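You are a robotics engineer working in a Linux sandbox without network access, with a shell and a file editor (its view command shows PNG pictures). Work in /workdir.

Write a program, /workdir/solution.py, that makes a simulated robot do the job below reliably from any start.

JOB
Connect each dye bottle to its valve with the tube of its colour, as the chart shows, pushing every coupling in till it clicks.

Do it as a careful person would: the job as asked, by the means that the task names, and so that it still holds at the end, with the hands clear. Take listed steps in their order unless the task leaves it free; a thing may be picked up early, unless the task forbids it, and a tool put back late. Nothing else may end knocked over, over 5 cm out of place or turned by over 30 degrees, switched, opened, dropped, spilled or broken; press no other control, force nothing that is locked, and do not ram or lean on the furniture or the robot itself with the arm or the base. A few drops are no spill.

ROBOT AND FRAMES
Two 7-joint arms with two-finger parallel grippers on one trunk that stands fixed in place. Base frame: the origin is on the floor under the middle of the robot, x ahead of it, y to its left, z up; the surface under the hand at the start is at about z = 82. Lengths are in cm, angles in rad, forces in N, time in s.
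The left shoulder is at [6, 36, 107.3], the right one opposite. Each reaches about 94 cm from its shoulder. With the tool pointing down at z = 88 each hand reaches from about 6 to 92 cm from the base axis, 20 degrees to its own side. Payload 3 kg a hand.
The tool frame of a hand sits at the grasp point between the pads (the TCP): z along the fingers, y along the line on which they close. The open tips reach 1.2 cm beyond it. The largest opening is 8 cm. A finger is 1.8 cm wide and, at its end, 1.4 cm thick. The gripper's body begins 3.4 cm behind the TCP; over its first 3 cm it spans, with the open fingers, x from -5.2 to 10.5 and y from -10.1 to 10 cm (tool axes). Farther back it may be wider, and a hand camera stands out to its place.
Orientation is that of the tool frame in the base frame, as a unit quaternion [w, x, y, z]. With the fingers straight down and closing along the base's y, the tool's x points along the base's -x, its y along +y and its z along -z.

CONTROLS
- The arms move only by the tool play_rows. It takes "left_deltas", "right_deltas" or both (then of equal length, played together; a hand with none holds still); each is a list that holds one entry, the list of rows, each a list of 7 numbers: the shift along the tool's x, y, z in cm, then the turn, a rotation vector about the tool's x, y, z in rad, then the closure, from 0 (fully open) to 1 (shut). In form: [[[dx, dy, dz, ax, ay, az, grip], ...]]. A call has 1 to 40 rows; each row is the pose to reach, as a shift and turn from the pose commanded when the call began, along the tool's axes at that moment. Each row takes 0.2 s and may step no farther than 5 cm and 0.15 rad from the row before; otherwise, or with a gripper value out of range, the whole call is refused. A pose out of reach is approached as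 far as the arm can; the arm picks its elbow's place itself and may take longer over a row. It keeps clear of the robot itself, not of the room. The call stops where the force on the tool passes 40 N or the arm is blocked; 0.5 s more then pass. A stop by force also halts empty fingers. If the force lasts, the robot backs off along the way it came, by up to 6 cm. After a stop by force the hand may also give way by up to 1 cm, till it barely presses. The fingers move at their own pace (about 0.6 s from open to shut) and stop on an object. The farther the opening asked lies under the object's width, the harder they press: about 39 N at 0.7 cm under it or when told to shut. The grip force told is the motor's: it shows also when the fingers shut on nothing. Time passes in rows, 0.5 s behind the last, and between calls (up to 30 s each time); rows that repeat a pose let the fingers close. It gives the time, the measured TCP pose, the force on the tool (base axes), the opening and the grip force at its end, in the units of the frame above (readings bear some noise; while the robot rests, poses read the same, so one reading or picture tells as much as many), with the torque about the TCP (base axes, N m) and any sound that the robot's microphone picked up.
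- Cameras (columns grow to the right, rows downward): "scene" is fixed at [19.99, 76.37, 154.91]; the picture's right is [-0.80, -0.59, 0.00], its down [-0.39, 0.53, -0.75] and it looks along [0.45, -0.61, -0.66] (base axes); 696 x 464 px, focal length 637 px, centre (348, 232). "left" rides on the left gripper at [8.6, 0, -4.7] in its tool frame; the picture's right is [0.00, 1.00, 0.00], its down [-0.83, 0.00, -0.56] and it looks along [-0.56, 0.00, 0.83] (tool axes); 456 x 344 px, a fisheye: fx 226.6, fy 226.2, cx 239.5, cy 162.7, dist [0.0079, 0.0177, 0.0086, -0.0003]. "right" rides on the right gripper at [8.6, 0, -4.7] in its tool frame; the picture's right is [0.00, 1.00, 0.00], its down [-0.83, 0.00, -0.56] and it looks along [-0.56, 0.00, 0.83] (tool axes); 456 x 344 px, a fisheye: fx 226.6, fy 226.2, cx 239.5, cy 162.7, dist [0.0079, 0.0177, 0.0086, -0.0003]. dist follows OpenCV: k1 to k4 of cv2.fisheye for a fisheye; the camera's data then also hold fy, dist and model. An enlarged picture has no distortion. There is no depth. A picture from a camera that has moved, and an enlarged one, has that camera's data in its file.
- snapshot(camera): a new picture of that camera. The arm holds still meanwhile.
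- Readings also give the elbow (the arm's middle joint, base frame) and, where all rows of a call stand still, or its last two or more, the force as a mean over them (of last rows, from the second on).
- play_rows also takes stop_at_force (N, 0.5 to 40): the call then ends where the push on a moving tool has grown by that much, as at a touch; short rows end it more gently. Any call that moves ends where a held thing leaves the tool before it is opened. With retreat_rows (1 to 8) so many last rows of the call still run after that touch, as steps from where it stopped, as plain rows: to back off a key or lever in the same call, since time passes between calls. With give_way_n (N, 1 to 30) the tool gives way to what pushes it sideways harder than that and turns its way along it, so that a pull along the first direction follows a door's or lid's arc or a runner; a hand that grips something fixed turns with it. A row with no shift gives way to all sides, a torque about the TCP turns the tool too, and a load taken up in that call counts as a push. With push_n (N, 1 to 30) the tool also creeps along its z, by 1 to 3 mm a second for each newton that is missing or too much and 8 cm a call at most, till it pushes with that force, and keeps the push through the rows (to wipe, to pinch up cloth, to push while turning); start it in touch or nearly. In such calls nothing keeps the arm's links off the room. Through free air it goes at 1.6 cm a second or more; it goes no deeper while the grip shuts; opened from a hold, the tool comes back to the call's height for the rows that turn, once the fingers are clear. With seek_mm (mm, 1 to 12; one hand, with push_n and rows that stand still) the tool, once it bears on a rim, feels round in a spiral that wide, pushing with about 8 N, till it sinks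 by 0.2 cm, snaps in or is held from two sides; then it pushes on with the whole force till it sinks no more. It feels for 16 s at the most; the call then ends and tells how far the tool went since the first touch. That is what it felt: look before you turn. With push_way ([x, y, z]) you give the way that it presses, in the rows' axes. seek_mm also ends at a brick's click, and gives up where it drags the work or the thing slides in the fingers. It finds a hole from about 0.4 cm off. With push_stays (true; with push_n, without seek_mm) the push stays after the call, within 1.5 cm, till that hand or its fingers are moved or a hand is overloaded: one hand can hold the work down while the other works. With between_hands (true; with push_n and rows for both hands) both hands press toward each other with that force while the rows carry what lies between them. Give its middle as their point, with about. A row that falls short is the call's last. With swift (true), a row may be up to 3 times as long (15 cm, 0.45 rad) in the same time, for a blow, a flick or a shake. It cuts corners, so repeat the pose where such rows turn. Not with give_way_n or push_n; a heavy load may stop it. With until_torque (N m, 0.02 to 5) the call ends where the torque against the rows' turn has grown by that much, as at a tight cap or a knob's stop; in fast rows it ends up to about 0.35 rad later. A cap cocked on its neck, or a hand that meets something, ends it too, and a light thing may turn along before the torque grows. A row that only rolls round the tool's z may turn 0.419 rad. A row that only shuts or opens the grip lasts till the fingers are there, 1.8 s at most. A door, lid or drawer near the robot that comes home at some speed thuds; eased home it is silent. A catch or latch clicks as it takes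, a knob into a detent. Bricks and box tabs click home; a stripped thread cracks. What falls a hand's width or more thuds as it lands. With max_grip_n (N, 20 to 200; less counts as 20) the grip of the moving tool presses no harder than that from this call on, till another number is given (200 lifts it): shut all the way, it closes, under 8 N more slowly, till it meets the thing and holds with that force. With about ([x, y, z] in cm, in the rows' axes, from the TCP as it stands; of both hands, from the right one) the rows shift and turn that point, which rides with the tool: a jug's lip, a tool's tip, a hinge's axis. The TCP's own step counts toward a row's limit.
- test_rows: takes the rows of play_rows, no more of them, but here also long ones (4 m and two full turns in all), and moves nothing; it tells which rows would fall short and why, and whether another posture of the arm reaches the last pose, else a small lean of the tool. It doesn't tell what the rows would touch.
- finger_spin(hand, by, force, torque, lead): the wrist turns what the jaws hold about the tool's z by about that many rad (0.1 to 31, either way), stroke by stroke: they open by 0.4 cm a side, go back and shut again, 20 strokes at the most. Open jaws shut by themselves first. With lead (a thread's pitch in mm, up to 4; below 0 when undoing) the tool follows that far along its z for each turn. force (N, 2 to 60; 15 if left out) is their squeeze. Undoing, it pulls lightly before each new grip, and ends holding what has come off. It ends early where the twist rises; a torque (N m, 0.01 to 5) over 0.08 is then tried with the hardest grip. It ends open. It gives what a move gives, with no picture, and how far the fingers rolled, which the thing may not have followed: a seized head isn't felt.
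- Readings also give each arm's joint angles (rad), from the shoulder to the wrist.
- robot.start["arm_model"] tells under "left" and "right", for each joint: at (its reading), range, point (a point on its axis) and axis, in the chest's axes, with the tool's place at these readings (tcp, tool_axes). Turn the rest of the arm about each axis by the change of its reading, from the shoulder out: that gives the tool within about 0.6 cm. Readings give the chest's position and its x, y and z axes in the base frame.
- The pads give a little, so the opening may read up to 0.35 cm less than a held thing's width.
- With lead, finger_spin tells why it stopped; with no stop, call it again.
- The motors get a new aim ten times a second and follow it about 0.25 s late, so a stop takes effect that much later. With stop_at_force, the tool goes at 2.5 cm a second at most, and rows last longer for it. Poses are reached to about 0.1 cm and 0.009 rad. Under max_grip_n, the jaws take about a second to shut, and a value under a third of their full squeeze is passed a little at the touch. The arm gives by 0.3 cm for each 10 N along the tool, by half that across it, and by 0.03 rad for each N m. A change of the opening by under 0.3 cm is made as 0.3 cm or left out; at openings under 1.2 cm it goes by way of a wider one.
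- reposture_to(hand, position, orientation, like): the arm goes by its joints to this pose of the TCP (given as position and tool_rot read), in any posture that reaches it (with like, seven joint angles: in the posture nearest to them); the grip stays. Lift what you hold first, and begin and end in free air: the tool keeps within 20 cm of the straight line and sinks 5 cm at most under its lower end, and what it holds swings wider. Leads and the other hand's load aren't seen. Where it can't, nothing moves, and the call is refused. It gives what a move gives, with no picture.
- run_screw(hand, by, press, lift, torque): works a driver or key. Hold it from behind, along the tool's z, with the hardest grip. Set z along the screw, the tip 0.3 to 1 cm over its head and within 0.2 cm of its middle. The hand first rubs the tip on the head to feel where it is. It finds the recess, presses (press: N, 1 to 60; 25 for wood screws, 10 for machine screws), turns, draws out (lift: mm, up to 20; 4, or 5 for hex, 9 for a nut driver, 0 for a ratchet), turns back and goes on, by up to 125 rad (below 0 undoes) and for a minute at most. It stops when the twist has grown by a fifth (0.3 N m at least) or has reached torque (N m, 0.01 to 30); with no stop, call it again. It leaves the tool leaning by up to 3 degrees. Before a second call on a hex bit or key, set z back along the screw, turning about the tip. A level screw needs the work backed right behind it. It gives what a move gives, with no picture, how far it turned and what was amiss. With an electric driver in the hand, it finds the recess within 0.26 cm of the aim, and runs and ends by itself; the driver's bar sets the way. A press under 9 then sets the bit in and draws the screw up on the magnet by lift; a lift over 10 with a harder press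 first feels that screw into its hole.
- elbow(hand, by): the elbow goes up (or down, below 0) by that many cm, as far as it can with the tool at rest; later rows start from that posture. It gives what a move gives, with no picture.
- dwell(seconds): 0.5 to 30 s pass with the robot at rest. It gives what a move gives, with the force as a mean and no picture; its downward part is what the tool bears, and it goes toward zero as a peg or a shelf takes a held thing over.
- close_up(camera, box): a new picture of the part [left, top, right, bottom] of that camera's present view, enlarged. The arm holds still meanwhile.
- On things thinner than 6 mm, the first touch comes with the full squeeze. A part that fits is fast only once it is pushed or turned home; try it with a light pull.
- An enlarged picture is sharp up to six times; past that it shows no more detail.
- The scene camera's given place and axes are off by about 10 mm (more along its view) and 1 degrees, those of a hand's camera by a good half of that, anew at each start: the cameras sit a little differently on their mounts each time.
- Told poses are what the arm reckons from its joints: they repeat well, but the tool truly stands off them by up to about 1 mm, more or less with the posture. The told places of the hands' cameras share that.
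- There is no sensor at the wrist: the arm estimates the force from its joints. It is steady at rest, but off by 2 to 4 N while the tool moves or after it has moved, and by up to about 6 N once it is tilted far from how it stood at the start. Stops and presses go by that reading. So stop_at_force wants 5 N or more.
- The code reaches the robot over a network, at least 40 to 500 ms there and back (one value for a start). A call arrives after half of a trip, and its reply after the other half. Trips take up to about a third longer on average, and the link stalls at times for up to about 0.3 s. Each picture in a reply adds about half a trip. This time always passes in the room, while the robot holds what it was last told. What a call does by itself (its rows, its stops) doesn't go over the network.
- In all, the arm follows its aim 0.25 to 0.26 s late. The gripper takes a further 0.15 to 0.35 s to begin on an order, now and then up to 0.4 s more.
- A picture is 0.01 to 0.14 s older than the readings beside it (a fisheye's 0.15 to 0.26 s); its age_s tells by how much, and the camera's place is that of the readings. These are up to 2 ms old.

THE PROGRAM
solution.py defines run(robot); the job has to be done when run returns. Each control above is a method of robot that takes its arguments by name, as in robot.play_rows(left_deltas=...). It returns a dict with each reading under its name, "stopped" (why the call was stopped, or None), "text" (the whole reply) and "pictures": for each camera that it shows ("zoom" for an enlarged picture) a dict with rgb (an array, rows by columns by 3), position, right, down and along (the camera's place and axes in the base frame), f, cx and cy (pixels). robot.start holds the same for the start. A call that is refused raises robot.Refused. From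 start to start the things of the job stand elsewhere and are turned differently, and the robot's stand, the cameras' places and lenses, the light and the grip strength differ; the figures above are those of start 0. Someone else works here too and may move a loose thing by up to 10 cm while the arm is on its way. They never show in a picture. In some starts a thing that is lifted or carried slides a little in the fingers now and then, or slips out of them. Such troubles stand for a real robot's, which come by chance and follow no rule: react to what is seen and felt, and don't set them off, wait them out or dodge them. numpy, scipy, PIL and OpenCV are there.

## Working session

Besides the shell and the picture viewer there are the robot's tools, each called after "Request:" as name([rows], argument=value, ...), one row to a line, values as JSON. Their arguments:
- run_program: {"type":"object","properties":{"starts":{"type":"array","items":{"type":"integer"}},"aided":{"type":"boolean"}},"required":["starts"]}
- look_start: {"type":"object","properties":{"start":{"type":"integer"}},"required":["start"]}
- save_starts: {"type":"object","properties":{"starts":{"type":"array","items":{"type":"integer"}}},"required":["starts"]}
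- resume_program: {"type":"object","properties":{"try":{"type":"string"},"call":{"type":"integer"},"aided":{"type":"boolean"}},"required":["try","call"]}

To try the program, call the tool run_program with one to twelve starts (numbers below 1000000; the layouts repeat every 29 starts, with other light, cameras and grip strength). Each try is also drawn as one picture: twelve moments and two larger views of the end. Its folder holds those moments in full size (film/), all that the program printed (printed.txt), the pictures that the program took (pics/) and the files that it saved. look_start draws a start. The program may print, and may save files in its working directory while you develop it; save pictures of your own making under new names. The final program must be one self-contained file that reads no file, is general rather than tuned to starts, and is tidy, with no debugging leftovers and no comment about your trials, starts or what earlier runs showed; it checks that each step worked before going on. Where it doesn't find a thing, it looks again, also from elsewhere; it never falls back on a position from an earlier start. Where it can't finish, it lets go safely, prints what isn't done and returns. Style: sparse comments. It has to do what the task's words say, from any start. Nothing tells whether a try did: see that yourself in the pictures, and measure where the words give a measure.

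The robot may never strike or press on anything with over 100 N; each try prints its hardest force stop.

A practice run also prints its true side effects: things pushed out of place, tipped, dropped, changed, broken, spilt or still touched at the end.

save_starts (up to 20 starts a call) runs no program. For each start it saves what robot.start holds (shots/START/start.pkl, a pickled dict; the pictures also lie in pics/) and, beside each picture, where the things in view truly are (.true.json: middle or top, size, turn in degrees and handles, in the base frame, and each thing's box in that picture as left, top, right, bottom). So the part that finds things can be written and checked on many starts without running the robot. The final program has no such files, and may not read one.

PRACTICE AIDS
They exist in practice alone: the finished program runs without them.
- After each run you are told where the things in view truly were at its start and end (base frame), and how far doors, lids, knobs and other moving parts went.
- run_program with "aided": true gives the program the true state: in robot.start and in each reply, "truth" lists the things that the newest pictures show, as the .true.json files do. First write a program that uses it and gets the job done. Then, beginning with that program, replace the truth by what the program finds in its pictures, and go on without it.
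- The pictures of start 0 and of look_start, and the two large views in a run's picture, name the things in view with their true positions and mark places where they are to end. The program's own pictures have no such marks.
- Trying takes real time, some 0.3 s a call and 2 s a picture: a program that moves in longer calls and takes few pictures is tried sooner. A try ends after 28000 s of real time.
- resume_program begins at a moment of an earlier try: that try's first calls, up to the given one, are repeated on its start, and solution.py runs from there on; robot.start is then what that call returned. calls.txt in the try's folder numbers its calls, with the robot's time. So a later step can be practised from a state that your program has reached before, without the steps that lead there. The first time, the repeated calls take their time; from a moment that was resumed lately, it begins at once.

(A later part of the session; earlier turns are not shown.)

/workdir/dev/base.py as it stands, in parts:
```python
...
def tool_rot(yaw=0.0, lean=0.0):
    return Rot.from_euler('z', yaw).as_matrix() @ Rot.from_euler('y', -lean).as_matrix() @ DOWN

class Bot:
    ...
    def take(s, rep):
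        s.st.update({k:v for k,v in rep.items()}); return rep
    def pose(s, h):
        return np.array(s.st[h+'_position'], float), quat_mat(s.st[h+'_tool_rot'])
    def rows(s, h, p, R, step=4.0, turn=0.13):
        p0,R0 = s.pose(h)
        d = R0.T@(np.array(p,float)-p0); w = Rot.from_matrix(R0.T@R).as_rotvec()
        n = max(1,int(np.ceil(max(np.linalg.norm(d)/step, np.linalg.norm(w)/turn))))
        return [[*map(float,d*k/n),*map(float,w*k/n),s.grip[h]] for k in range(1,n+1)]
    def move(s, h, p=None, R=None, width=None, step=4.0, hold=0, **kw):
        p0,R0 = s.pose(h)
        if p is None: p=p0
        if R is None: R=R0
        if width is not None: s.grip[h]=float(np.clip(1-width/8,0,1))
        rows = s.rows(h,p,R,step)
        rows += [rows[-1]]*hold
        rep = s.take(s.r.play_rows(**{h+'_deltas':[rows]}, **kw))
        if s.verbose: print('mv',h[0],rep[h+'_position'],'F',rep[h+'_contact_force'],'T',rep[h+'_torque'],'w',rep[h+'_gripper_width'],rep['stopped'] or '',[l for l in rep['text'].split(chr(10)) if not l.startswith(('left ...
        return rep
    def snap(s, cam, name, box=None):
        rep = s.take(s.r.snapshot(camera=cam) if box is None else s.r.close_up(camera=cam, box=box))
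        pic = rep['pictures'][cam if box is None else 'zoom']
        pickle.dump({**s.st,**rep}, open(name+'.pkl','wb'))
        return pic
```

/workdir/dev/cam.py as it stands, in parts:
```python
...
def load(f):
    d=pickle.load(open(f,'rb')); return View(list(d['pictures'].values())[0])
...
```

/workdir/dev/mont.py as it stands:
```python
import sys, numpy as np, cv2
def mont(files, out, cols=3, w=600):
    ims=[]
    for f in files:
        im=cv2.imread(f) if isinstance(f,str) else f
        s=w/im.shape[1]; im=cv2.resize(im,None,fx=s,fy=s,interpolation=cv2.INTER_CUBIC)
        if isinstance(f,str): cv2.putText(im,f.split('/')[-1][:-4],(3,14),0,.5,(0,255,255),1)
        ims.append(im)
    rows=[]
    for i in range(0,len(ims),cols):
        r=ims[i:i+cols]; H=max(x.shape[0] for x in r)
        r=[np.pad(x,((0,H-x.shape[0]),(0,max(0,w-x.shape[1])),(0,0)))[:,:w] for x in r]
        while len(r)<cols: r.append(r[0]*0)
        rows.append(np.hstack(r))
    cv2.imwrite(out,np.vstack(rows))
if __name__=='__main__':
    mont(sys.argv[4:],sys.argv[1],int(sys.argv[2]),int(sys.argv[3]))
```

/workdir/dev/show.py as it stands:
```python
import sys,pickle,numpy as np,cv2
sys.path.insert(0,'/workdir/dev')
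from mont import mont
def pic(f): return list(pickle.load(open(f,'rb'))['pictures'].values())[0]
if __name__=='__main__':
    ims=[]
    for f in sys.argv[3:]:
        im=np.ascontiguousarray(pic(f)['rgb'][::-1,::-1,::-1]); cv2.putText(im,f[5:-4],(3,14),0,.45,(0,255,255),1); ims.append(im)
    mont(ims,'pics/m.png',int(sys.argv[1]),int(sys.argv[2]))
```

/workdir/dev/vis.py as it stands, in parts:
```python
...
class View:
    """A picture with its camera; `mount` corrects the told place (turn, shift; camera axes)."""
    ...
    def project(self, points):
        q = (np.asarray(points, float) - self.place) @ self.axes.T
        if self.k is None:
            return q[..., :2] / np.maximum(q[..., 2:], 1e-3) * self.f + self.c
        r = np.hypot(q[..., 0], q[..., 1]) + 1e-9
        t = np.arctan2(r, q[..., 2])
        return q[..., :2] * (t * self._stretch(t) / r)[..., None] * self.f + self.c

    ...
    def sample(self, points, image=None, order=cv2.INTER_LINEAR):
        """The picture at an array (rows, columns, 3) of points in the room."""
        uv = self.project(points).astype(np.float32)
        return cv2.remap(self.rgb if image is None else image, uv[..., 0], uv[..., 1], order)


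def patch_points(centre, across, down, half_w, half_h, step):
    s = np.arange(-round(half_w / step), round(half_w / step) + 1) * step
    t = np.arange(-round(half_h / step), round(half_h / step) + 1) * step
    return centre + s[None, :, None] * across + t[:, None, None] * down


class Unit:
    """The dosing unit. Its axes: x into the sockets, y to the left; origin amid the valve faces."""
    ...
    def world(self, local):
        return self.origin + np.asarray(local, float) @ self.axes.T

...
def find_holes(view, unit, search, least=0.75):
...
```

```bash
cd /workdir; cat > dev/e6.py <<'EOF'
def run(robot):
    b=Bot(robot); h='left'; R=tool_rot(0,0.35); b.grip[h]=1.0
    b.verbose=True
    z=85.45+0.36; y=12.48
    Rh=Rot.from_euler('y',-0.42).as_matrix()@tool_rot(np.pi/2,0.5)
    P=np.array([59.25+2.5,y-14.5,87.0+1.9])
    print(robot.test_rows(right_deltas=[b.rows('right',P+[0,0,3],Rh)])['text'])
    b.move('right',P+[-3,-3,6],Rh,width=0)
    b.move('right',P+[0,0,1],Rh,hold=1)
    b.move('right',P+[0,0,-1.5],Rh,stop_at_force=6)
    r=b.take(robot.play_rows(right_deltas=[[[0,0,0,0,0,0,1]]*8],push_n=25,push_way=list(map(float,Rh.T@[0,0,-1])),push_stays=True)); print(r['text'].split('truth')[0])
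    b.snap('right','h0'); b.snap('scene','hs',[250,100,520,370])
    b.move(h,[56.2,y,z],R,hold=2)
    for x in np.arange(56.6,58.5,0.2):
        r=b.move(h,[x,y,z],R,hold=2); print(r['right_contact_force'],r['right_position'])
        if r['stopped'] or abs(r[h+'_contact_force'][0])>32: break
    b.snap(h,'g2'); b.snap(h,'g2z',[190,170,290,270]); b.snap('right','r2z',[140,100,340,300])
    p=b.pose(h)[0]
    for d in (0.3,0.5,0.7,0.9):
        r=b.move(h,p-[d,0,0],R,hold=2)
        if r[h+'_contact_force'][0]>6: break
    b.move(h,width=3,hold=3); b.verbose=False
    b.move(h,[54,12.5,95],R,hold=2); b.snap(h,'g3')
    print([ (t['name'],t['centre'],t.get('yaw'),t.get('tilt')) for t in b.st['truth'] if 'yellow c' in t['name']])
EOF
cat dev/base.py dev/e6.py > solution.py
```

```text
(no output)
```

Request:
resume_program(try="007_start0", call=9, aided=true)

```text
start 0: the program ran to its end; ended at 37 s after 25 calls; force stops 1, the hardest at 40 N; side effects: du base is still touched; picture: runs/009_start0/film.png
truly, at the start (base frame, cm): red tube middle [65.5, -28.7, 82.8]; red coupling middle [75.4, -32.5, 83.2], turned -122.0 degrees; red coupling middle [73.4, -35.9, 83.2], turned -122.0 degrees; yellow tube middle [53.1, 21.4, 82.8]; yellow coupling middle [63.6, 23.5, 83.2], turned -90.0 degrees; yellow coupling middle [63.6, 19.5, 83.2], turned -90.0 degrees; blue tube middle [53.1, 37.5, 82.8]; blue coupling middle [63.6, 39.5, 83.2], turned -90.0 degrees; blue coupling middle [63.6, 35.5, 83.2], turned -90.0 degrees; green tube middle [61.3, -35.5, 82.8]; green coupling middle [71.3, -39.3, 83.2], turned -122.0 degrees; green coupling middle [69.2, -42.7, 83.2], turned -122.0 degrees; orange tube middle [53.1, 29.4, 82.8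]; orange coupling middle [63.6, 31.5, 83.2], turned -90.0 degrees; orange coupling middle [63.6, 27.5, 83.2], turned -90.0 degrees; purple tube middle [69.6, -21.9, 82.8]
truly, at the end (base frame, cm): yellow tube middle [51.1, 19.5, 82.9]; yellow coupling middle [64.0, 22.7, 83.2], turned -85.0 degrees; yellow coupling middle [57.3, 10.9, 82.7], turned -114.0 degrees; blue tube middle [53.1, 37.5, 82.8]; blue coupling middle [63.6, 39.5, 83.2], turned -90.0 degrees; blue coupling middle [63.6, 35.5, 83.2], turned -90.0 degrees; green tube middle [61.3, -35.5, 82.8]; orange tube middle [53.1, 29.4, 82.8]; orange coupling middle [63.6, 31.5, 83.2], turned -90.0 degrees; orange coupling middle [63.6, 27.5, 83.2], turned -90.0 degrees; dosing unit middle [67.6, 1.9, 90.4], turned -91.0 degrees; parts tray middle [55.8, 29.5, 82.5], turned -90.0 degrees; parts tray middle [67.8, -30.1, 82.5], turned -122.0 degrees; cylinder drawer middle [61.1, 19.7, 63.3], slid to 0.0 (shut 0.0, open 36.0); line chart middle [77.5, 37.0, 95.3], turned -90.0 degrees; stopper drawer middle [61.1, -26.4, 63.3], slid to 0.0 (shut 0.0, open 36.0)
truly, parts that move: cylinder drawer slides from 0 (shut) to 360 (open) mm: 0 at the start, 0 to 0 on the way, 0 at the end; stopper drawer slides from 0 (shut) to 360 (open) mm: 0 at the start, 0 to 0 on the way, 0 at the end
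position: [61.71, -2.04, 89.27]
right_tool_rot: [-0.315, 0.707, -0.633, -0.029]
right_contact_force: [-3.6, -1.2, 23.8]
right_mean force: [-2.12, -0.43, 21.72]
right_still pressing with: 25
right_torque: [-0.06, 0.33, 0.08]
right_gripper_width: 0.0
right_grip_force: 30.3
right_joint angles: [0.442, 0.468, 0.194, 2.04, 1.326, 0.12, -2.381]
right_elbow: [24.71, -25.41, 131.89]
right joints allow a turn about the tool's z of: [4.538, -3.316]
chest position: [-0.05, -0.0, 107.29]
chest axes: [[1.0, 0.0, 0.0006], [0.0, 1.0, 0.0], [-0.0006, 0.0, 1.0]]
mv l [56.17, 12.48, 85.84] F [0.2, -0.3, 0.7] T [0.25, -0.1, 0.19] w 1.25  
mv l [56.66, 12.47, 85.81] F [-2.6, -0.2, 0.6] T [0.19, -0.32, 0.27] w 1.25  
[-3.2, -0.9, 23.7] [61.71, -2.04, 89.27]
mv l [56.7, 12.49, 85.82] F [-3.5, 0.7, 2.8] T [0.37, -0.1, 0.34] w 1.25  
[-3.0, -1.2, 23.8] [61.71, -2.04, 89.27]
mv l [56.9, 12.48, 85.79] F [-6.8, 1.0, 1.3] T [0.43, -0.18, 0.25] w 1.25  
[-2.9, -0.8, 23.6] [61.71, -2.03, 89.27]
mv l [57.16, 12.49, 85.77] F [-7.1, 0.5, 0.0] T [0.24, -0.37, 0.26] w 1.25  
[-2.8, -1.0, 23.8] [61.72, -2.03, 89.27]
mv l [57.21, 12.46, 85.77] F [-12.5, 2.0, 2.1] T [0.31, -0.31, 0.29] w 1.25  
[-2.5, -0.9, 23.5] [61.72, -2.03, 89.28]
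mv l [57.37, 12.45, 85.76] F [-20.8, 1.3, 2.0] T [0.28, -0.16, 0.32] w 1.25  
[-0.2, 0.8, 24.7] [61.71, -2.04, 89.28]
mv l [57.61, 12.51, 85.78] F [1.3, 0.5, 0.8] T [0.21, -0.25, 0.19] w 1.25 stopped in row 2 (right hand): the force on the tool passed its limit at 40 N (the readings are from after the stop); the commanded pose is now the measured one ['stops so far: 1, the hardest at 40 N', 'stopped in row 2 (right hand): the force on the tool passed its limit at 40 N (the readings are from after the stop); the commanded pose is now the measured one']
[5.6, 2.6, 4.4] [62.0, -2.1, 89.55]
mv l [57.46, 12.54, 85.8] F [3.1, -1.7, 1.7] T [0.38, -0.26, 0.18] w 1.25  ['stops so far: 1, the hardest at 40 N']
mv l [57.0, 12.46, 85.66] F [0.4, 0.5, -0.2] T [0.12, -0.04, 0.02] w 1.25  ['stops so far: 1, the hardest at 40 N']
mv l [56.84, 12.54, 85.83] F [0.7, -0.9, 0.7] T [0.36, -0.07, 0.07] w 1.25  ['stops so far: 1, the hardest at 40 N']
mv l [56.76, 12.48, 85.78] F [0.8, -0.5, 1.2] T [0.32, -0.12, 0.13] w 1.25  ['stops so far: 1, the hardest at 40 N']
mv l [56.75, 12.48, 85.79] F [0.7, -0.6, 1.3] T [0.34, -0.13, 0.14] w 2.95  ['stops so far: 1, the hardest at 40 N']
[('yellow coupling', [64.0, 22.7, 83.2], -85.0, 90), ('yellow coupling', [57.3, 10.9, 82.7], -114.0, 89)]
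```

```bash
cd /workdir; head -12 runs/009_start0/printed.txt | cut -c1-250; python3 dev/show.py 4 456 runs/009_start0/{h0,g2z,r2z,hs}.pkl
```

```text
every row is in reach
mv r [58.68, -4.94, 94.83] F [0.3, 0.2, -0.9] T [-0.21, -0.02, 0.19] w 0.0  
mv r [61.72, -2.07, 89.86] F [2.4, 0.0, -1.7] T [-0.28, 0.15, 0.05] w 0.0  
mv r [61.72, -2.03, 89.31] F [1.7, 0.0, -0.3] T [0.01, 0.09, 0.09] w 0.0 stopped in row 1 (right hand): the force on the tool changed by as much as was asked; the commanded pose now lies on the row's line, as far along as the tool got ["stopped in ro
time: 18.9
left_position: [53.97, 12.46, 85.43]
left_tool_rot: [0.173, -0.003, 0.985, 0.001]
left_contact_force: [0.3, -0.6, 1.1]
left_mean force: [0.21, -0.64, 1.09]
left_torque: [0.11, -0.06, 0.02]
left_gripper_width: 1.25
left_grip_force: 39.2
```

View /workdir/pics/m.png

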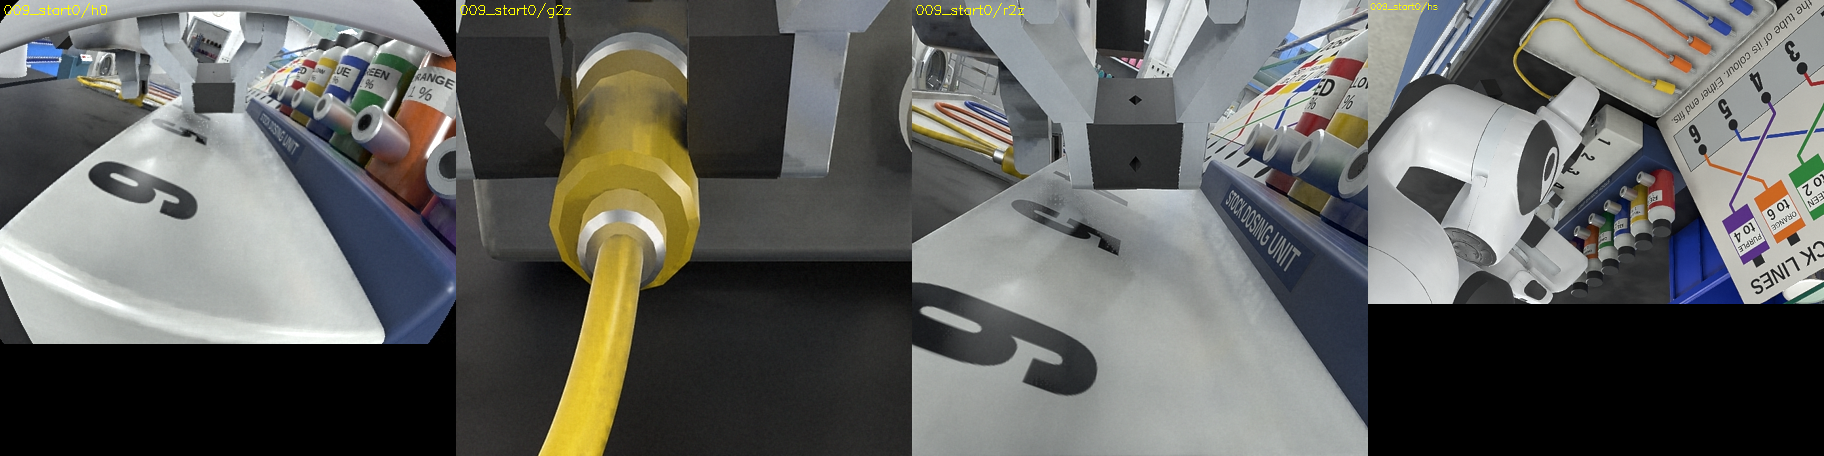

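```bash
cd /workdir; python3 - <<'EOF'
s=open('dev/base.py').read()
s=s.replace("    def snap(","""    def say(s,rep,h):
        print(h[0],rep[h+'_position'],'F',rep[h+'_contact_force'],'t',rep['time'],[l for l in rep['text'].split(chr(10)) if not l.startswith(('left','right','chest','time','truth'))] or '')
    def snap(""")
s=s.replace("rep['stopped'] or '',","")
open('dev/base.py','w').write(s)
EOF
cat > dev/e7.py <<'EOF'
def run(robot):
    b=Bot(robot); h='left'; R=tool_rot(0,0.35); b.grip[h]=1.0
    z=85.45+0.36; y=12.48
    Rh=Rot.from_euler('y',-0.42).as_matrix()@tool_rot(np.pi/2,0.5)
    P=np.array([59.25+2.5,y-14.5,87.0+1.9])
    b.move('right',P+[-3,-3,6],Rh,width=0)
    b.move('right',P+[0,0,1],Rh,hold=1)
    r=b.take(robot.play_rows(right_deltas=[[[0,0,0,0,0,0,1]]*10],push_n=18,push_way=list(map(float,Rh.T@[0,0,-1])),push_stays=True)); b.say(r,'right')
    b.move(h,[56.2,y,z],R,hold=2)
    for n in (10,16,20,24,28,30):
        r=b.take(robot.play_rows(left_deltas=[[[0,0,0,0,0,0,1]]*10],push_n=n,push_way=list(map(float,R.T@[1,0,0])))); print(n); b.say(r,h); print('   ',r['right_contact_force'],r['right_position'])
        if r['stopped'] or 'click' in r['text']: break
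    b.snap(h,'g2z',[190,170,290,270])
    b.move('right',P+[-3,-3,6],Rh)
    b.move('right',[58.3,-2,86.5],tool_rot(np.pi/2,0.3),width=8,hold=3) if 0 else None
    b.move(h,width=3,hold=3)
    b.move(h,[52,22,99],R,hold=2)
    b.snap(h,'g3')
    print([ (t['name'],t['centre'],t.get('yaw'),t.get('tilt')) for t in b.st['truth'] if 'yellow c' in t['name'] or 'unit' in t['name']])
    b.move('right',[54,8,91],tool_rot(np.pi/2-0.3,0.2),width=8,hold=3)
    b.snap('right','side',[200,110,360,270])
EOF
cat dev/base.py dev/e7.py > solution.py
```

```text
(no output)
```

Request:
resume_program(try="007_start0", call=9, aided=true)

```text
start 0: the program ran to its end; ended at 43 s after 17 calls; force stops 1, the hardest at 40 N; side effects: none; picture: runs/010_start0/film.png
truly, at the start (base frame, cm): red tube middle [65.5, -28.7, 82.8]; red coupling middle [75.4, -32.5, 83.2], turned -122.0 degrees; red coupling middle [73.4, -35.9, 83.2], turned -122.0 degrees; yellow tube middle [53.1, 21.4, 82.8]; yellow coupling middle [63.6, 23.5, 83.2], turned -90.0 degrees; yellow coupling middle [63.6, 19.5, 83.2], turned -90.0 degrees; blue tube middle [53.1, 37.5, 82.8]; blue coupling middle [63.6, 39.5, 83.2], turned -90.0 degrees; blue coupling middle [63.6, 35.5, 83.2], turned -90.0 degrees; green tube middle [61.3, -35.5, 82.8]; green coupling middle [71.3, -39.3, 83.2], turned -122.0 degrees; green coupling middle [69.2, -42.7, 83.2], turned -122.0 degrees; orange tube middle [53.1, 29.4, 82.8]; orange coupling middle [63.6, 31.5, 83.2], turned -90.0 degrees; orange coupling middle [63.6, 27.5, 83.2], turned -90.0 degrees; purple tube middle [69.6, -21.9, 82.8]
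truly, at the end (base frame, cm): red tube middle [65.5, -28.7, 82.8]; red coupling middle [75.4, -32.5, 83.2], turned -122.0 degrees; red coupling middle [73.4, -35.9, 83.2], turned -122.0 degrees; yellow tube middle [51.6, 19.1, 83.2]; yellow coupling middle [64.0, 22.7, 83.2], turned -84.0 degrees; yellow coupling middle [59.2, 12.8, 84.6], turned -95.0 degrees; blue tube middle [53.1, 37.5, 82.8]; blue coupling middle [63.6, 39.5, 83.2], turned -90.0 degrees; blue coupling middle [63.6, 35.5, 83.2], turned -90.0 degrees; green tube middle [61.3, -35.5, 82.8]; green coupling middle [71.3, -39.3, 83.2], turned -122.0 degrees; green coupling middle [69.2, -42.7, 83.2], turned -122.0 degrees; orange tube middle [53.1, 29.4, 82.8]; orange coupling middle [63.6, 31.5, 83.2], turned -90.0 degrees; orange coupling middle [63.6, 27.5, 83.2], turned -90.0 degrees; purple tube middle [69.6, -21.9, 82.8]
r [61.73, -2.07, 89.26] F [-2.0, -0.4, 18.5] t 18.2 
10
l [57.2, 12.46, 85.84] F [-7.8, 2.1, 1.1] t 22.0 
    [-1.4, -0.4, 18.2] [61.73, -2.07, 89.26]
16
l [57.38, 12.47, 85.8] F [-16.5, 1.9, 2.8] t 24.6 
    [-0.7, -0.2, 17.7] [61.73, -2.07, 89.27]
20
l [57.58, 12.49, 85.79] F [-18.7, 0.5, 3.2] t 27.1 
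    [-0.9, 0.1, 17.6] [61.76, -2.08, 89.27]
24
l [58.13, 12.53, 85.81] F [-22.8, 4.6, 4.0] t 29.7 
    [-0.3, 0.6, 17.1] [61.82, -2.06, 89.29]
28
l [59.28, 12.58, 85.8] F [-21.7, 5.8, 5.6] t 32.3 
    [5.4, 1.4, 17.1] [61.95, -2.09, 89.27]
30
l [59.52, 12.59, 85.83] F [-6.2, 2.0, 5.7] t 33.4 ['stops so far: 1, the hardest at 40 N', 'stopped in row 3 (left hand): the force on the tool passed its limit at 40 N (the readings are from after the stop); the commanded pose is now the measured one']
    [0.2, 1.6, 3.3] [62.03, -2.14, 89.31]
[('yellow coupling', [64.0, 22.7, 83.2], -84.0, 90), ('yellow coupling', [59.2, 12.8, 84.6], -95.0, 91)]
```

```bash
cd /workdir; python3 dev/show.py 3 456 runs/010_start0/{g2z,g3,side}.pkl
```

```text
(no output)
```

View /workdir/pics/m.png

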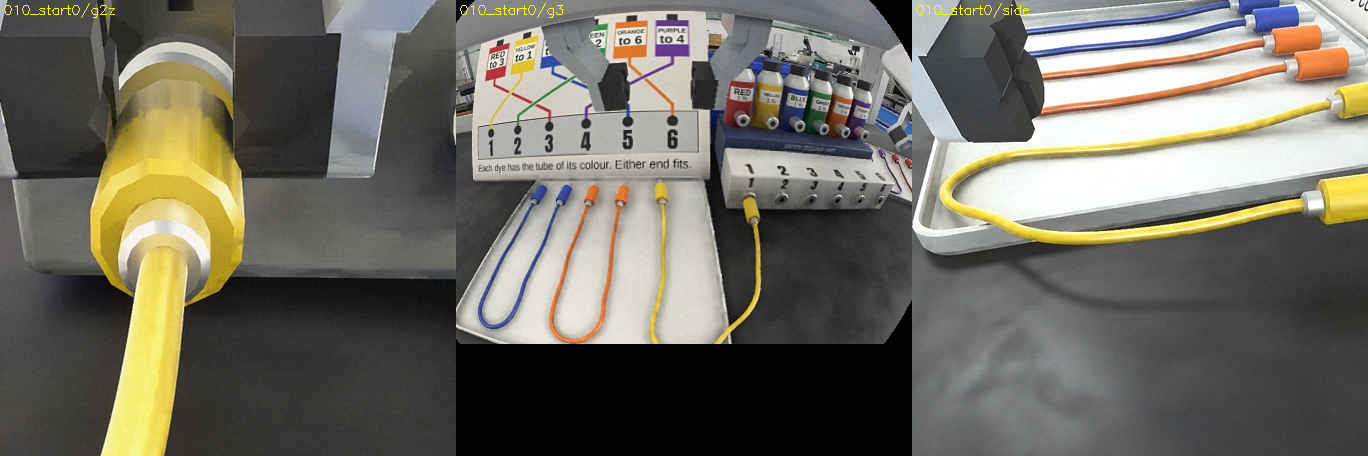

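```bash
cd /workdir; cat > /tmp/t.py <<'EOF'
import sys,pickle,time; sys.path.insert(0,'dev')
from vis import *
np.set_printoptions(precision=3,suppress=True,linewidth=150)
m=np.r_[np.radians([-0.03,0.07,-0.3]),-0.57,0.1,-0.59]
for run in ('008','010'):
    d=pickle.load(open(f'runs/{run}_start0/g3.pkl','rb')); v=View(d['pictures']['left'],m)
    u=Unit([60.,2.3,84.7],-0.06)
    for sr in (1.5,0.5):
        H=find_holes(v,u,sr,0.7); idx=list(H)
        s=least_squares(lambda x:np.r_[(v.project(Unit(x[:3],x[3]).sockets[idx])-np.array([H[i] for i in idx])).ravel()],np.r_[u.origin,u.yaw],loss='cauchy'); u=Unit(s.x[:3],s.x[3])
    print(idx,s.x,u.sockets[0],np.abs(s.fun).max())
    print([t for t in d['truth'] if 'yellow c' in t['name'] or 'unit' in t['name']])
    im=v.sample(patch_points(u.world([-2,10.5,0]),-u.axes[:,1],-u.axes[:,0],3,4,0.02),order=cv2.INTER_CUBIC)
    for k in range(9): cv2.line(im,(0,k*50),(10,k*50),(255,0,0))
    cv2.imwrite(f'/tmp/{run}.png',im[...,::-1])
d=pickle.load(open(f'runs/005_start0/c0z.pkl','rb')); v=View(d['pictures']['zoom'],m)
im=v.sample(patch_points(np.array([63.6,23.5,83.2]),-np.eye(3)[1],-np.eye(3)[0],3,4,0.02),order=cv2.INTER_CUBIC)
for k in range(9): cv2.line(im,(0,k*50),(10,k*50),(255,0,0))
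cv2.imwrite('pics/m.png',np.hstack([cv2.imread('/tmp/008.png'),cv2.imread('/tmp/010.png'),im[...,::-1]]))
EOF
python3 /tmp/t.py
```

```text
[1, 2, 3, 4, 5, 6, 8, 9, 10, 11] [59.677  2.11  84.731 -0.028] [59.974 12.606 84.731] 0.11768589662031559
[{'name': 'yellow coupling', 'centre': [64.0, 22.7, 83.2], 'size': [1.4, 1.4, 4.7], 'yaw': -85.0, 'tilt': 90, 'foot_top_z': [82.5, 84.0]}, {'name': 'yellow coupling', 'centre': [58.4, 12.7, 84.6], 'size': [1.4, 1.4, 4.7], 'yaw': -93.0, 'tilt': 91, 'foot_top_z': [83.8, 85.3]}]
[1, 2, 3, 4, 5, 6, 7, 8, 9, 10, 11] [60.093  2.135 84.71  -0.069] [60.822 12.609 84.71 ] 0.12087673588831649
[{'name': 'yellow coupling', 'centre': [64.0, 22.7, 83.2], 'size': [1.4, 1.4, 4.7], 'yaw': -84.0, 'tilt': 90, 'foot_top_z': [82.5, 84.0]}, {'name': 'yellow coupling', 'centre': [59.2, 12.8, 84.6], 'size': [1.4, 1.4, 4.7], 'yaw': -95.0, 'tilt': 91, 'foot_top_z': [83.7, 85.4]}]
```

View /workdir/pics/m.png

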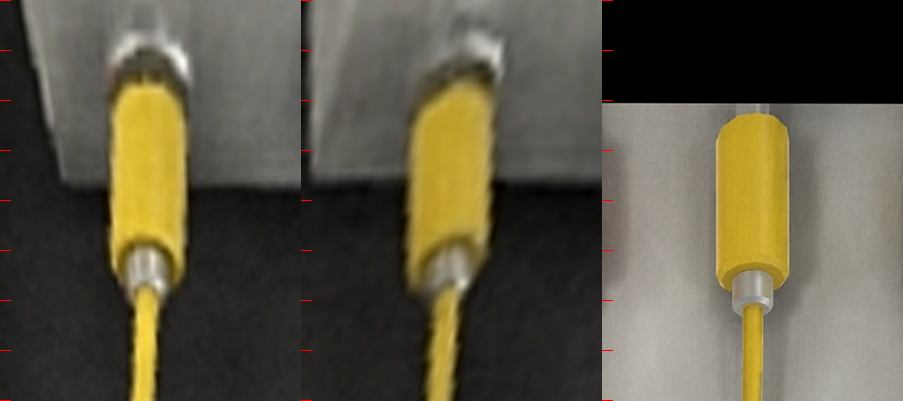

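```bash
cd /workdir; cat > dev/e8.py <<'EOF'
def run(robot):
    b=Bot(robot); h='left'; R=tool_rot(0,0.35)
    def tr(): print([ (t['centre'],t.get('yaw'),t.get('tilt')) for t in b.st['truth'] if 'yellow c' in t['name'] or 'unit' in t['name']])
    b.move('right',[55,-22,100],tool_rot(1.0,0.3))
    p=np.array([63.1,23.5,84.0])
    b.move(h,p+[0,0,6],R,width=3.0,hold=2)
    b.say(b.move(h,p,R,hold=2,step=2),h); b.say(b.move(h,p,R,width=0,hold=4),h)
    b.snap(h,'g0z',[190,170,290,270]); tr()
    y=4.08
    b.move(h,[61,23,90],R); b.move(h,[54,18,90],R); b.move(h,[54,y,88],R,step=2); b.move(h,[54,y,85.45],R,hold=2)
    b.say(b.move(h,[55,y,85.45],R,hold=2),h)
    b.snap(h,'g1'); b.snap(h,'g1z',[190,170,290,270]); tr()
    Rh=Rot.from_euler('y',-0.42).as_matrix()@tool_rot(np.pi/2,0.5)
    P=np.array([59.25+2.5,y-14.2,87.0+1.9])
    b.move('right',P+[-3,-3,6],Rh,width=0)
    b.move('right',P+[0,0,1],Rh,hold=1)
    r=b.take(robot.play_rows(right_deltas=[[[0,0,0,0,0,0,1]]*10],push_n=20,push_way=list(map(float,Rh.T@[0,0,-1])),push_stays=True)); b.say(r,'right')
EOF
cat dev/base.py dev/e8.py > solution.py
cat > /tmp/t.py <<'EOF'
import sys,pickle,time; sys.path.insert(0,'dev')
from vis import *
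from base import quat_mat
np.set_printoptions(precision=3,suppress=True,linewidth=150)
m=np.r_[np.radians([-0.03,0.07,-0.3]),-0.57,0.1,-0.59]
ims=[]
for n in ('g0z','g1z'):
    d=pickle.load(open(f'runs/011_start0/{n}.pkl','rb')); v=View(d['pictures']['zoom'],m); ims.append(cv2.resize(v.rgb[::-1,::-1,::-1],None,fx=1.5,fy=1.5))
cv2.imwrite('pics/m.png',np.hstack(ims))
EOF
```

```text
(no output)
```

Request:
run_program(starts=[0], aided=true)

```text
start 0: the program ran to its end; ended at 21 s after 15 calls; force stops 1, the hardest at 40 N; side effects: du base is still touched; picture: runs/011_start0/film.png
truly, at the start (base frame, cm): red tube middle [65.5, -28.7, 82.8]; red coupling middle [75.4, -32.5, 83.2], turned -122.0 degrees; red coupling middle [73.4, -35.9, 83.2], turned -122.0 degrees; yellow tube middle [53.1, 21.4, 82.8]; yellow coupling middle [63.6, 23.5, 83.2], turned -90.0 degrees; yellow coupling middle [63.6, 19.5, 83.2], turned -90.0 degrees; blue tube middle [53.1, 37.5, 82.8]; blue coupling middle [63.6, 39.5, 83.2], turned -90.0 degrees; blue coupling middle [63.6, 35.5, 83.2], turned -90.0 degrees; green tube middle [61.3, -35.5, 82.8]; green coupling middle [71.3, -39.3, 83.2], turned -122.0 degrees; green coupling middle [69.2, -42.7, 83.2], turned -122.0 degrees; orange tube middle [53.1, 29.4, 82.8]; orange coupling middle [63.6, 31.5, 83.2], turned -90.0 degrees; orange coupling middle [63.6, 27.5, 83.2], turned -90.0 degrees; purple tube middle [69.6, -21.9, 82.8]
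truly, at the end (base frame, cm): red tube middle [65.5, -28.7, 82.8]; red coupling middle [75.4, -32.5, 83.2], turned -122.0 degrees; red coupling middle [73.4, -35.9, 83.2], turned -122.0 degrees; yellow tube middle [52.6, 20.9, 82.8]; yellow coupling middle [62.8, 23.4, 83.2], turned -89.0 degrees; yellow coupling middle [63.3, 19.5, 83.2], turned -89.0 degrees; blue tube middle [53.1, 37.5, 82.8]; blue coupling middle [63.6, 39.5, 83.2], turned -90.0 degrees; blue coupling middle [63.6, 35.5, 83.2], turned -90.0 degrees; green tube middle [61.3, -35.5, 82.8]; green coupling middle [71.3, -39.3, 83.2], turned -122.0 degrees; green coupling middle [69.2, -42.7, 83.2], turned -122.0 degrees; orange tube middle [53.1, 29.4, 82.8]; orange coupling middle [63.6, 31.5, 83.2], turned -90.0 degrees; orange coupling middle [63.6, 27.5, 83.2], turned -90.0 degrees; purple tube middle [69.6, -21.9, 82.8]
l [63.16, 23.63, 84.55] F [-0.1, -1.5, -0.6] t 6.0 ['stops so far: 1, the hardest at 40 N', 'stopped in row 5 (left hand): the force on the tool passed its limit at 40 N (the readings are from after the stop); the commanded pose is now the measured one']
l [63.17, 23.55, 84.47] F [-0.5, 3.9, 9.1] t 7.6 ['stops so far: 1, the hardest at 40 N']
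[([63.5, 23.5, 83.2], -90.0, 90), ([63.6, 19.5, 83.2], -90.0, 90)]
l [55.06, 4.14, 85.45] F [-0.3, -1.2, -1.7] t 14.7 ['stops so far: 1, the hardest at 40 N']
[([62.8, 23.4, 83.2], -89.0, 90), ([63.3, 19.5, 83.2], -89.0, 90)]
r [61.67, -10.11, 89.28] F [-0.9, -0.8, 19.9] t 20.5 ['stops so far: 1, the hardest at 40 N']
```

```bash
cd /workdir; python3 /tmp/t.py; tail -2 runs/011_start0/calls.txt
```

```text
14 17.9 s play_rows
15 20.5 s play_rows
```

View /workdir/pics/m.png

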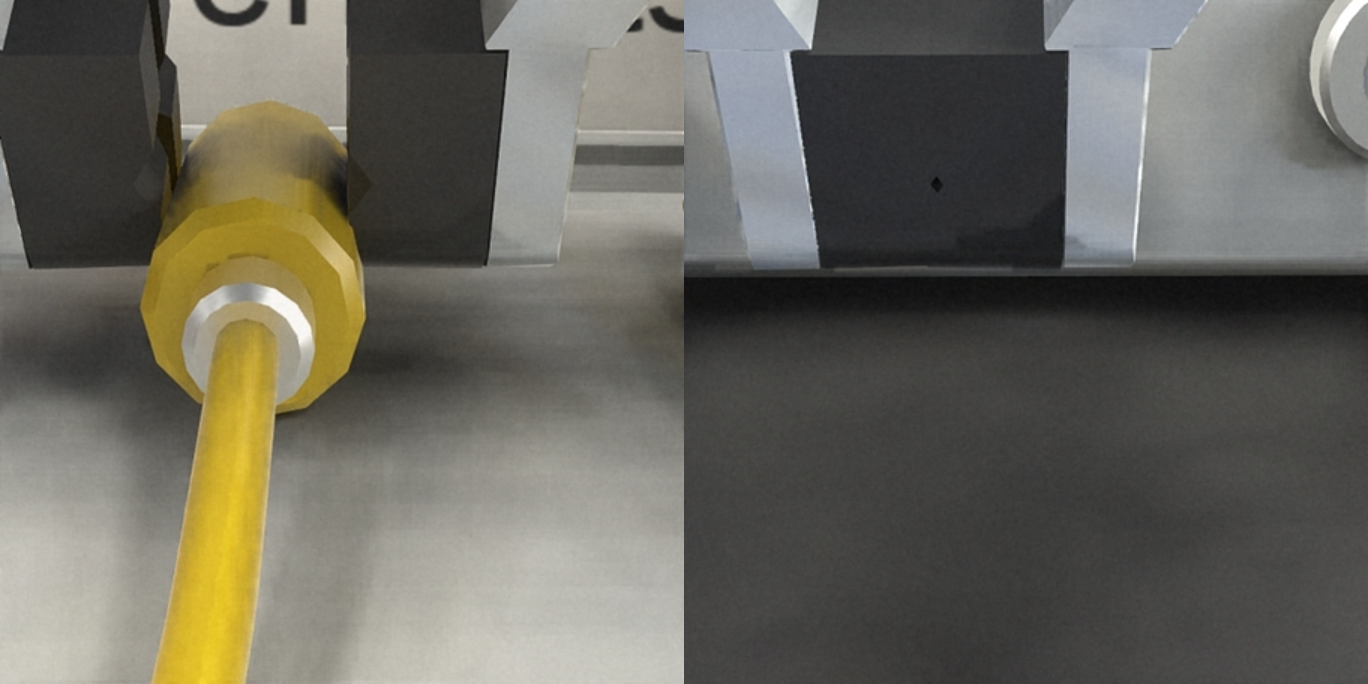

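```bash
cd /workdir; cat > dev/e9.py <<'EOF'
def run(robot):
    b=Bot(robot); h='left'
    b.move('right',[50,-32,105],tool_rot(0,0.3))
    def touch(p,lean,w):
        R=tool_rot(0,lean); p=np.array(p,float)
        b.move(h,[*b.pose(h)[0][:2],92]); b.move(h,[p[0],p[1],92],R,width=w); b.move(h,p,R,hold=2)
        r=b.take(robot.play_rows(left_deltas=[[[0,0,0,0,0,0,b.grip[h]]]*12],push_n=6,push_way=list(map(float,R.T@[0,0,-1]))))
        print(p,lean,w,r[h+'_position'],r[h+'_contact_force'],r[h+'_torque'],r['stopped'])
    touch([50,5,85],0,3); touch([50,5,85],0.35,3); touch([50,5,85],0.35,0)
    touch([63.1,23.5,85.5],0,3); touch([63.1,23.5,85.5],0.35,3); b.snap(h,'t0',[160,140,320,300]); touch([63.1,23.5,85.5],0.35,2.2); touch([55,25.5,85.5],0.35,0)
    touch([63.1,19.5,85.5],0.35,3);touch([63.1,19.5,85.5],0.35,2.2)
    touch([63,5,89.5],0,0)
    b.move(h,[50,20,100])
EOF
cat dev/base.py dev/e9.py > solution.py
```

```text
(no output)
```

Request:
run_program(starts=[0])

```text
start 0: the program ran to its end; ended at 75 s after 43 calls; force stops 0; side effects: none; picture: runs/012_start0/film.png
truly, at the start (base frame, cm): red tube middle [65.5, -28.7, 82.8]; red coupling middle [75.4, -32.5, 83.2], turned -122.0 degrees; red coupling middle [73.4, -35.9, 83.2], turned -122.0 degrees; yellow tube middle [53.1, 21.4, 82.8]; yellow coupling middle [63.6, 23.5, 83.2], turned -90.0 degrees; yellow coupling middle [63.6, 19.5, 83.2], turned -90.0 degrees; blue tube middle [53.1, 37.5, 82.8]; blue coupling middle [63.6, 39.5, 83.2], turned -90.0 degrees; blue coupling middle [63.6, 35.5, 83.2], turned -90.0 degrees; green tube middle [61.3, -35.5, 82.8]; green coupling middle [71.3, -39.3, 83.2], turned -122.0 degrees; green coupling middle [69.2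, -42.7, 83.2], turned -122.0 degrees; orange tube middle [53.1, 29.4, 82.8]; orange coupling middle [63.6, 31.5, 83.2], turned -90.0 degrees; orange coupling middle [63.6, 27.5, 83.2], turned -90.0 degrees; purple tube middle [69.6, -21.9, 82.8]
truly, at the end (base frame, cm): red tube middle [65.5, -28.7, 82.8]; red coupling middle [75.4, -32.5, 83.2], turned -122.0 degrees; red coupling middle [73.4, -35.9, 83.2], turned -122.0 degrees; yellow tube middle [53.1, 21.4, 82.8]; yellow coupling middle [63.6, 23.4, 83.2], turned -90.0 degrees; yellow coupling middle [63.6, 19.4, 83.2], turned -90.0 degrees; blue tube middle [53.1, 37.4, 82.8]; blue coupling middle [63.6, 39.4, 83.2], turned -90.0 degrees; blue coupling middle [63.6, 35.4, 83.2], turned -90.0 degrees; green tube middle [61.3, -35.5, 82.8]; green coupling middle [71.3, -39.3, 83.2], turned -122.0 degrees; green coupling middle [69.2, -42.7, 83.2], turned -122.0 degrees; orange tube middle [53.1, 29.4, 82.8]; orange coupling middle [63.6, 31.4, 83.2], turned -90.0 degrees; orange coupling middle [63.6, 27.4, 83.2], turned -90.0 degrees; purple tube middle [69.6, -21.9, 82.8]
[50.  5. 85.] 0 3 [50.02, 5.0, 83.2] [-1.9, 0.8, 6.7] [0.48, -0.25, 0.25] None
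[50.  5. 85.] 0.35 3 [49.9, 5.07, 83.45] [-1.3, -0.1, 5.2] [0.09, -0.2, 0.07] None
[50.  5. 85.] 0.35 0 [50.01, 4.99, 83.52] [0.0, -1.3, 0.9] [0.29, -0.07, 0.2] None
[63.1 23.5 85.5] 0 3 [63.17, 23.6, 83.84] [-0.2, -0.9, 5.7] [-0.31, -0.1, 0.09] None
[63.1 23.5 85.5] 0.35 3 [63.04, 23.42, 84.53] [-2.7, -1.8, 5.5] [-0.19, -0.08, 0.12] None
[63.1 23.5 85.5] 0.35 2.2 [63.14, 23.49, 84.5] [-1.3, 2.4, 6.3] [-0.41, 0.08, -0.08] None
[55.  25.5 85.5] 0.35 0 [54.98, 25.51, 83.95] [-1.2, 2.5, 6.5] [-0.08, -0.07, 0.09] None
[63.1 19.5 85.5] 0.35 3 [63.09, 19.42, 84.61] [0.7, -0.9, 5.6] [-0.14, 0.03, 0.22] None
[63.1 19.5 85.5] 0.35 2.2 [63.02, 19.49, 84.61] [-0.9, 0.3, 5.9] [-0.11, 0.07, 0.08] None
[63.   5.  89.5] 0 0 [63.09, 4.97, 88.63] [-1.4, -0.7, 5.3] [0.2, -0.26, 0.24] None
```

```bash
cd /workdir; sed -i "s/p=np.array(\[63.1,23.5,84.0\])/p=np.array([63.1,27.5,84.05])/; s/yellow c/orange c/; s/b.move(h,\[61,23,90\],R); b.move(h,\[54,18,90\],R); b.move(h,\[54,y,88\],R,step=2)/b.move(h,[61,27,92],R); b.move(h,[54,18,95],R); b.move(h,[54,y,92],R,step=2)/; s/87.0+1.9/87.4+1.9/" dev/e8.py; cat dev/base.py dev/e8.py > solution.py; sed -i 's/011_start0/013_start0/' /tmp/t.py
```

```text
(no output)
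```

Request:
run_program(starts=[0], aided=true)

```text
start 0: the program ran to its end; ended at 21 s after 15 calls; force stops 0; side effects: du base is still touched; du orange tube b is still touched; picture: runs/013_start0/film.png
truly, at the start (base frame, cm): red tube middle [65.5, -28.7, 82.8]; red coupling middle [75.4, -32.5, 83.2], turned -122.0 degrees; red coupling middle [73.4, -35.9, 83.2], turned -122.0 degrees; yellow tube middle [53.1, 21.4, 82.8]; yellow coupling middle [63.6, 23.5, 83.2], turned -90.0 degrees; yellow coupling middle [63.6, 19.5, 83.2], turned -90.0 degrees; blue tube middle [53.1, 37.5, 82.8]; blue coupling middle [63.6, 39.5, 83.2], turned -90.0 degrees; blue coupling middle [63.6, 35.5, 83.2], turned -90.0 degrees; green tube middle [61.3, -35.5, 82.8]; green coupling middle [71.3, -39.3, 83.2], turned -122.0 degrees; green coupling middle [69.2, -42.7, 83.2], turned -122.0 degrees; orange tube middle [53.1, 29.4, 82.8]; orange coupling middle [63.6, 31.5, 83.2], turned -90.0 degrees; orange coupling middle [63.6, 27.5, 83.2], turned -90.0 degrees; purple tube middle [69.6, -21.9, 82.8]
truly, at the end (base frame, cm): red tube middle [65.5, -28.7, 82.8]; red coupling middle [75.4, -32.5, 83.2], turned -122.0 degrees; red coupling middle [73.4, -35.9, 83.2], turned -122.0 degrees; yellow tube middle [53.1, 20.4, 82.8]; yellow coupling middle [63.4, 23.5, 83.2], turned -84.0 degrees; yellow coupling middle [63.6, 19.5, 83.2], turned -87.0 degrees; blue tube middle [53.1, 37.5, 82.8]; blue coupling middle [63.6, 39.5, 83.2], turned -90.0 degrees; blue coupling middle [63.6, 35.5, 83.2], turned -90.0 degrees; green tube middle [61.3, -35.5, 82.8]; green coupling middle [71.3, -39.3, 83.2], turned -122.0 degrees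; green coupling middle [69.2, -42.7, 83.2], turned -122.0 degrees; orange tube middle [47.7, 13.0, 83.2]; orange coupling middle [57.2, 24.6, 83.3], turned -42.0 degrees; orange coupling middle [55.5, 4.1, 84.7], turned -90.0 degrees; purple tube middle [69.6, -21.9, 82.8]
l [63.12, 27.58, 84.03] F [-0.5, -0.2, -1.2] t 6.4 
l [63.06, 27.48, 84.06] F [0.5, 0.0, 1.2] t 8.0 
[([63.6, 31.5, 83.2], -90.0, 90), ([63.6, 27.5, 83.2], -90.0, 90)]
l [55.01, 4.08, 85.51] F [-1.2, -0.2, -0.7] t 15.2 
[([57.2, 24.6, 83.3], -43.0, 87), ([55.5, 4.1, 84.7], -90.0, 90)]
r [61.75, -10.17, 89.29] F [-1.4, 0.2, 19.7] t 21.3
```

```bash
cd /workdir; tail -1 runs/013_start0/calls.txt; python3 dev/show.py 3 456 runs/013_start0/{g0z,g1z,g1}.pkl
```

```text
15 21.3 s play_rows
```

View /workdir/pics/m.png

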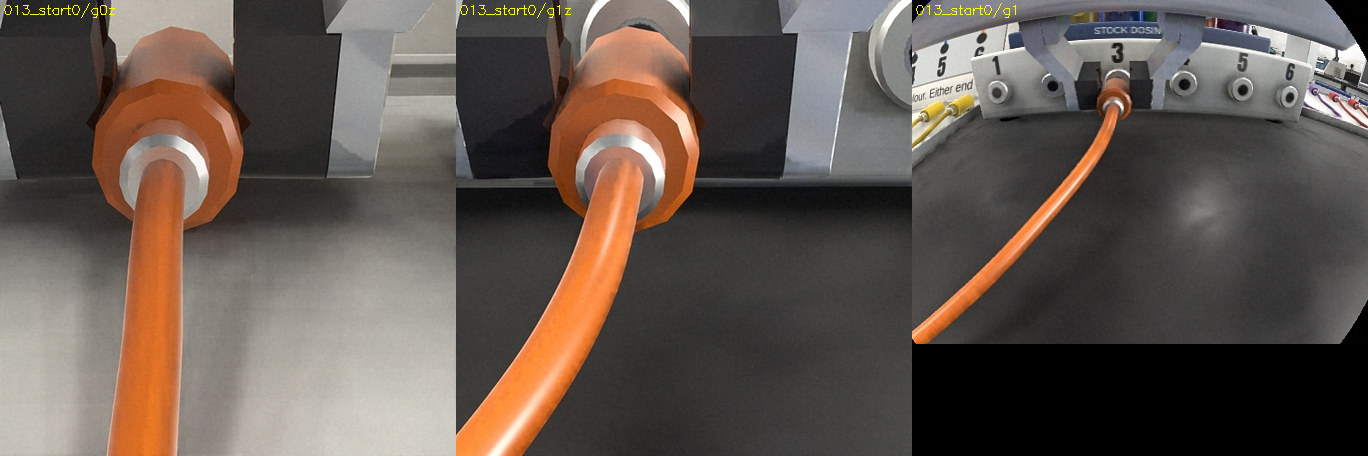

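```bash
cd /workdir; cat > dev/e10.py <<'EOF'
def run(robot):
    b=Bot(robot); h='left'; R=tool_rot(0,0.35); b.grip[h]=1.0; b.grip['right']=1.0
    y=4.08; z=85.45
    b.move(h,[56.1,y,z],R,hold=2)
    for i in range(14):
        d=R.T@np.array([0.15,0,0])
        r=b.take(robot.play_rows(left_deltas=[[[*map(float,d),0,0,0,1]]*3])); b.say(r,h); print('      ',r['right_contact_force'],r['right_position'], [k for k in r if 'sound' in k or 'heard' in k])
        if r['stopped'] or 'click' in r['text'] or r[h+'_contact_force'][0]<-30: break
    b.snap(h,'g2z',[190,170,290,270]); b.snap(h,'g2')
    print([ (t['centre'],t.get('yaw'),t.get('tilt')) for t in b.st['truth'] if 'orange c' in t['name'] or 'unit' in t['name']])
EOF
cat dev/base.py dev/e10.py > solution.py
```

```text
(no output)
```

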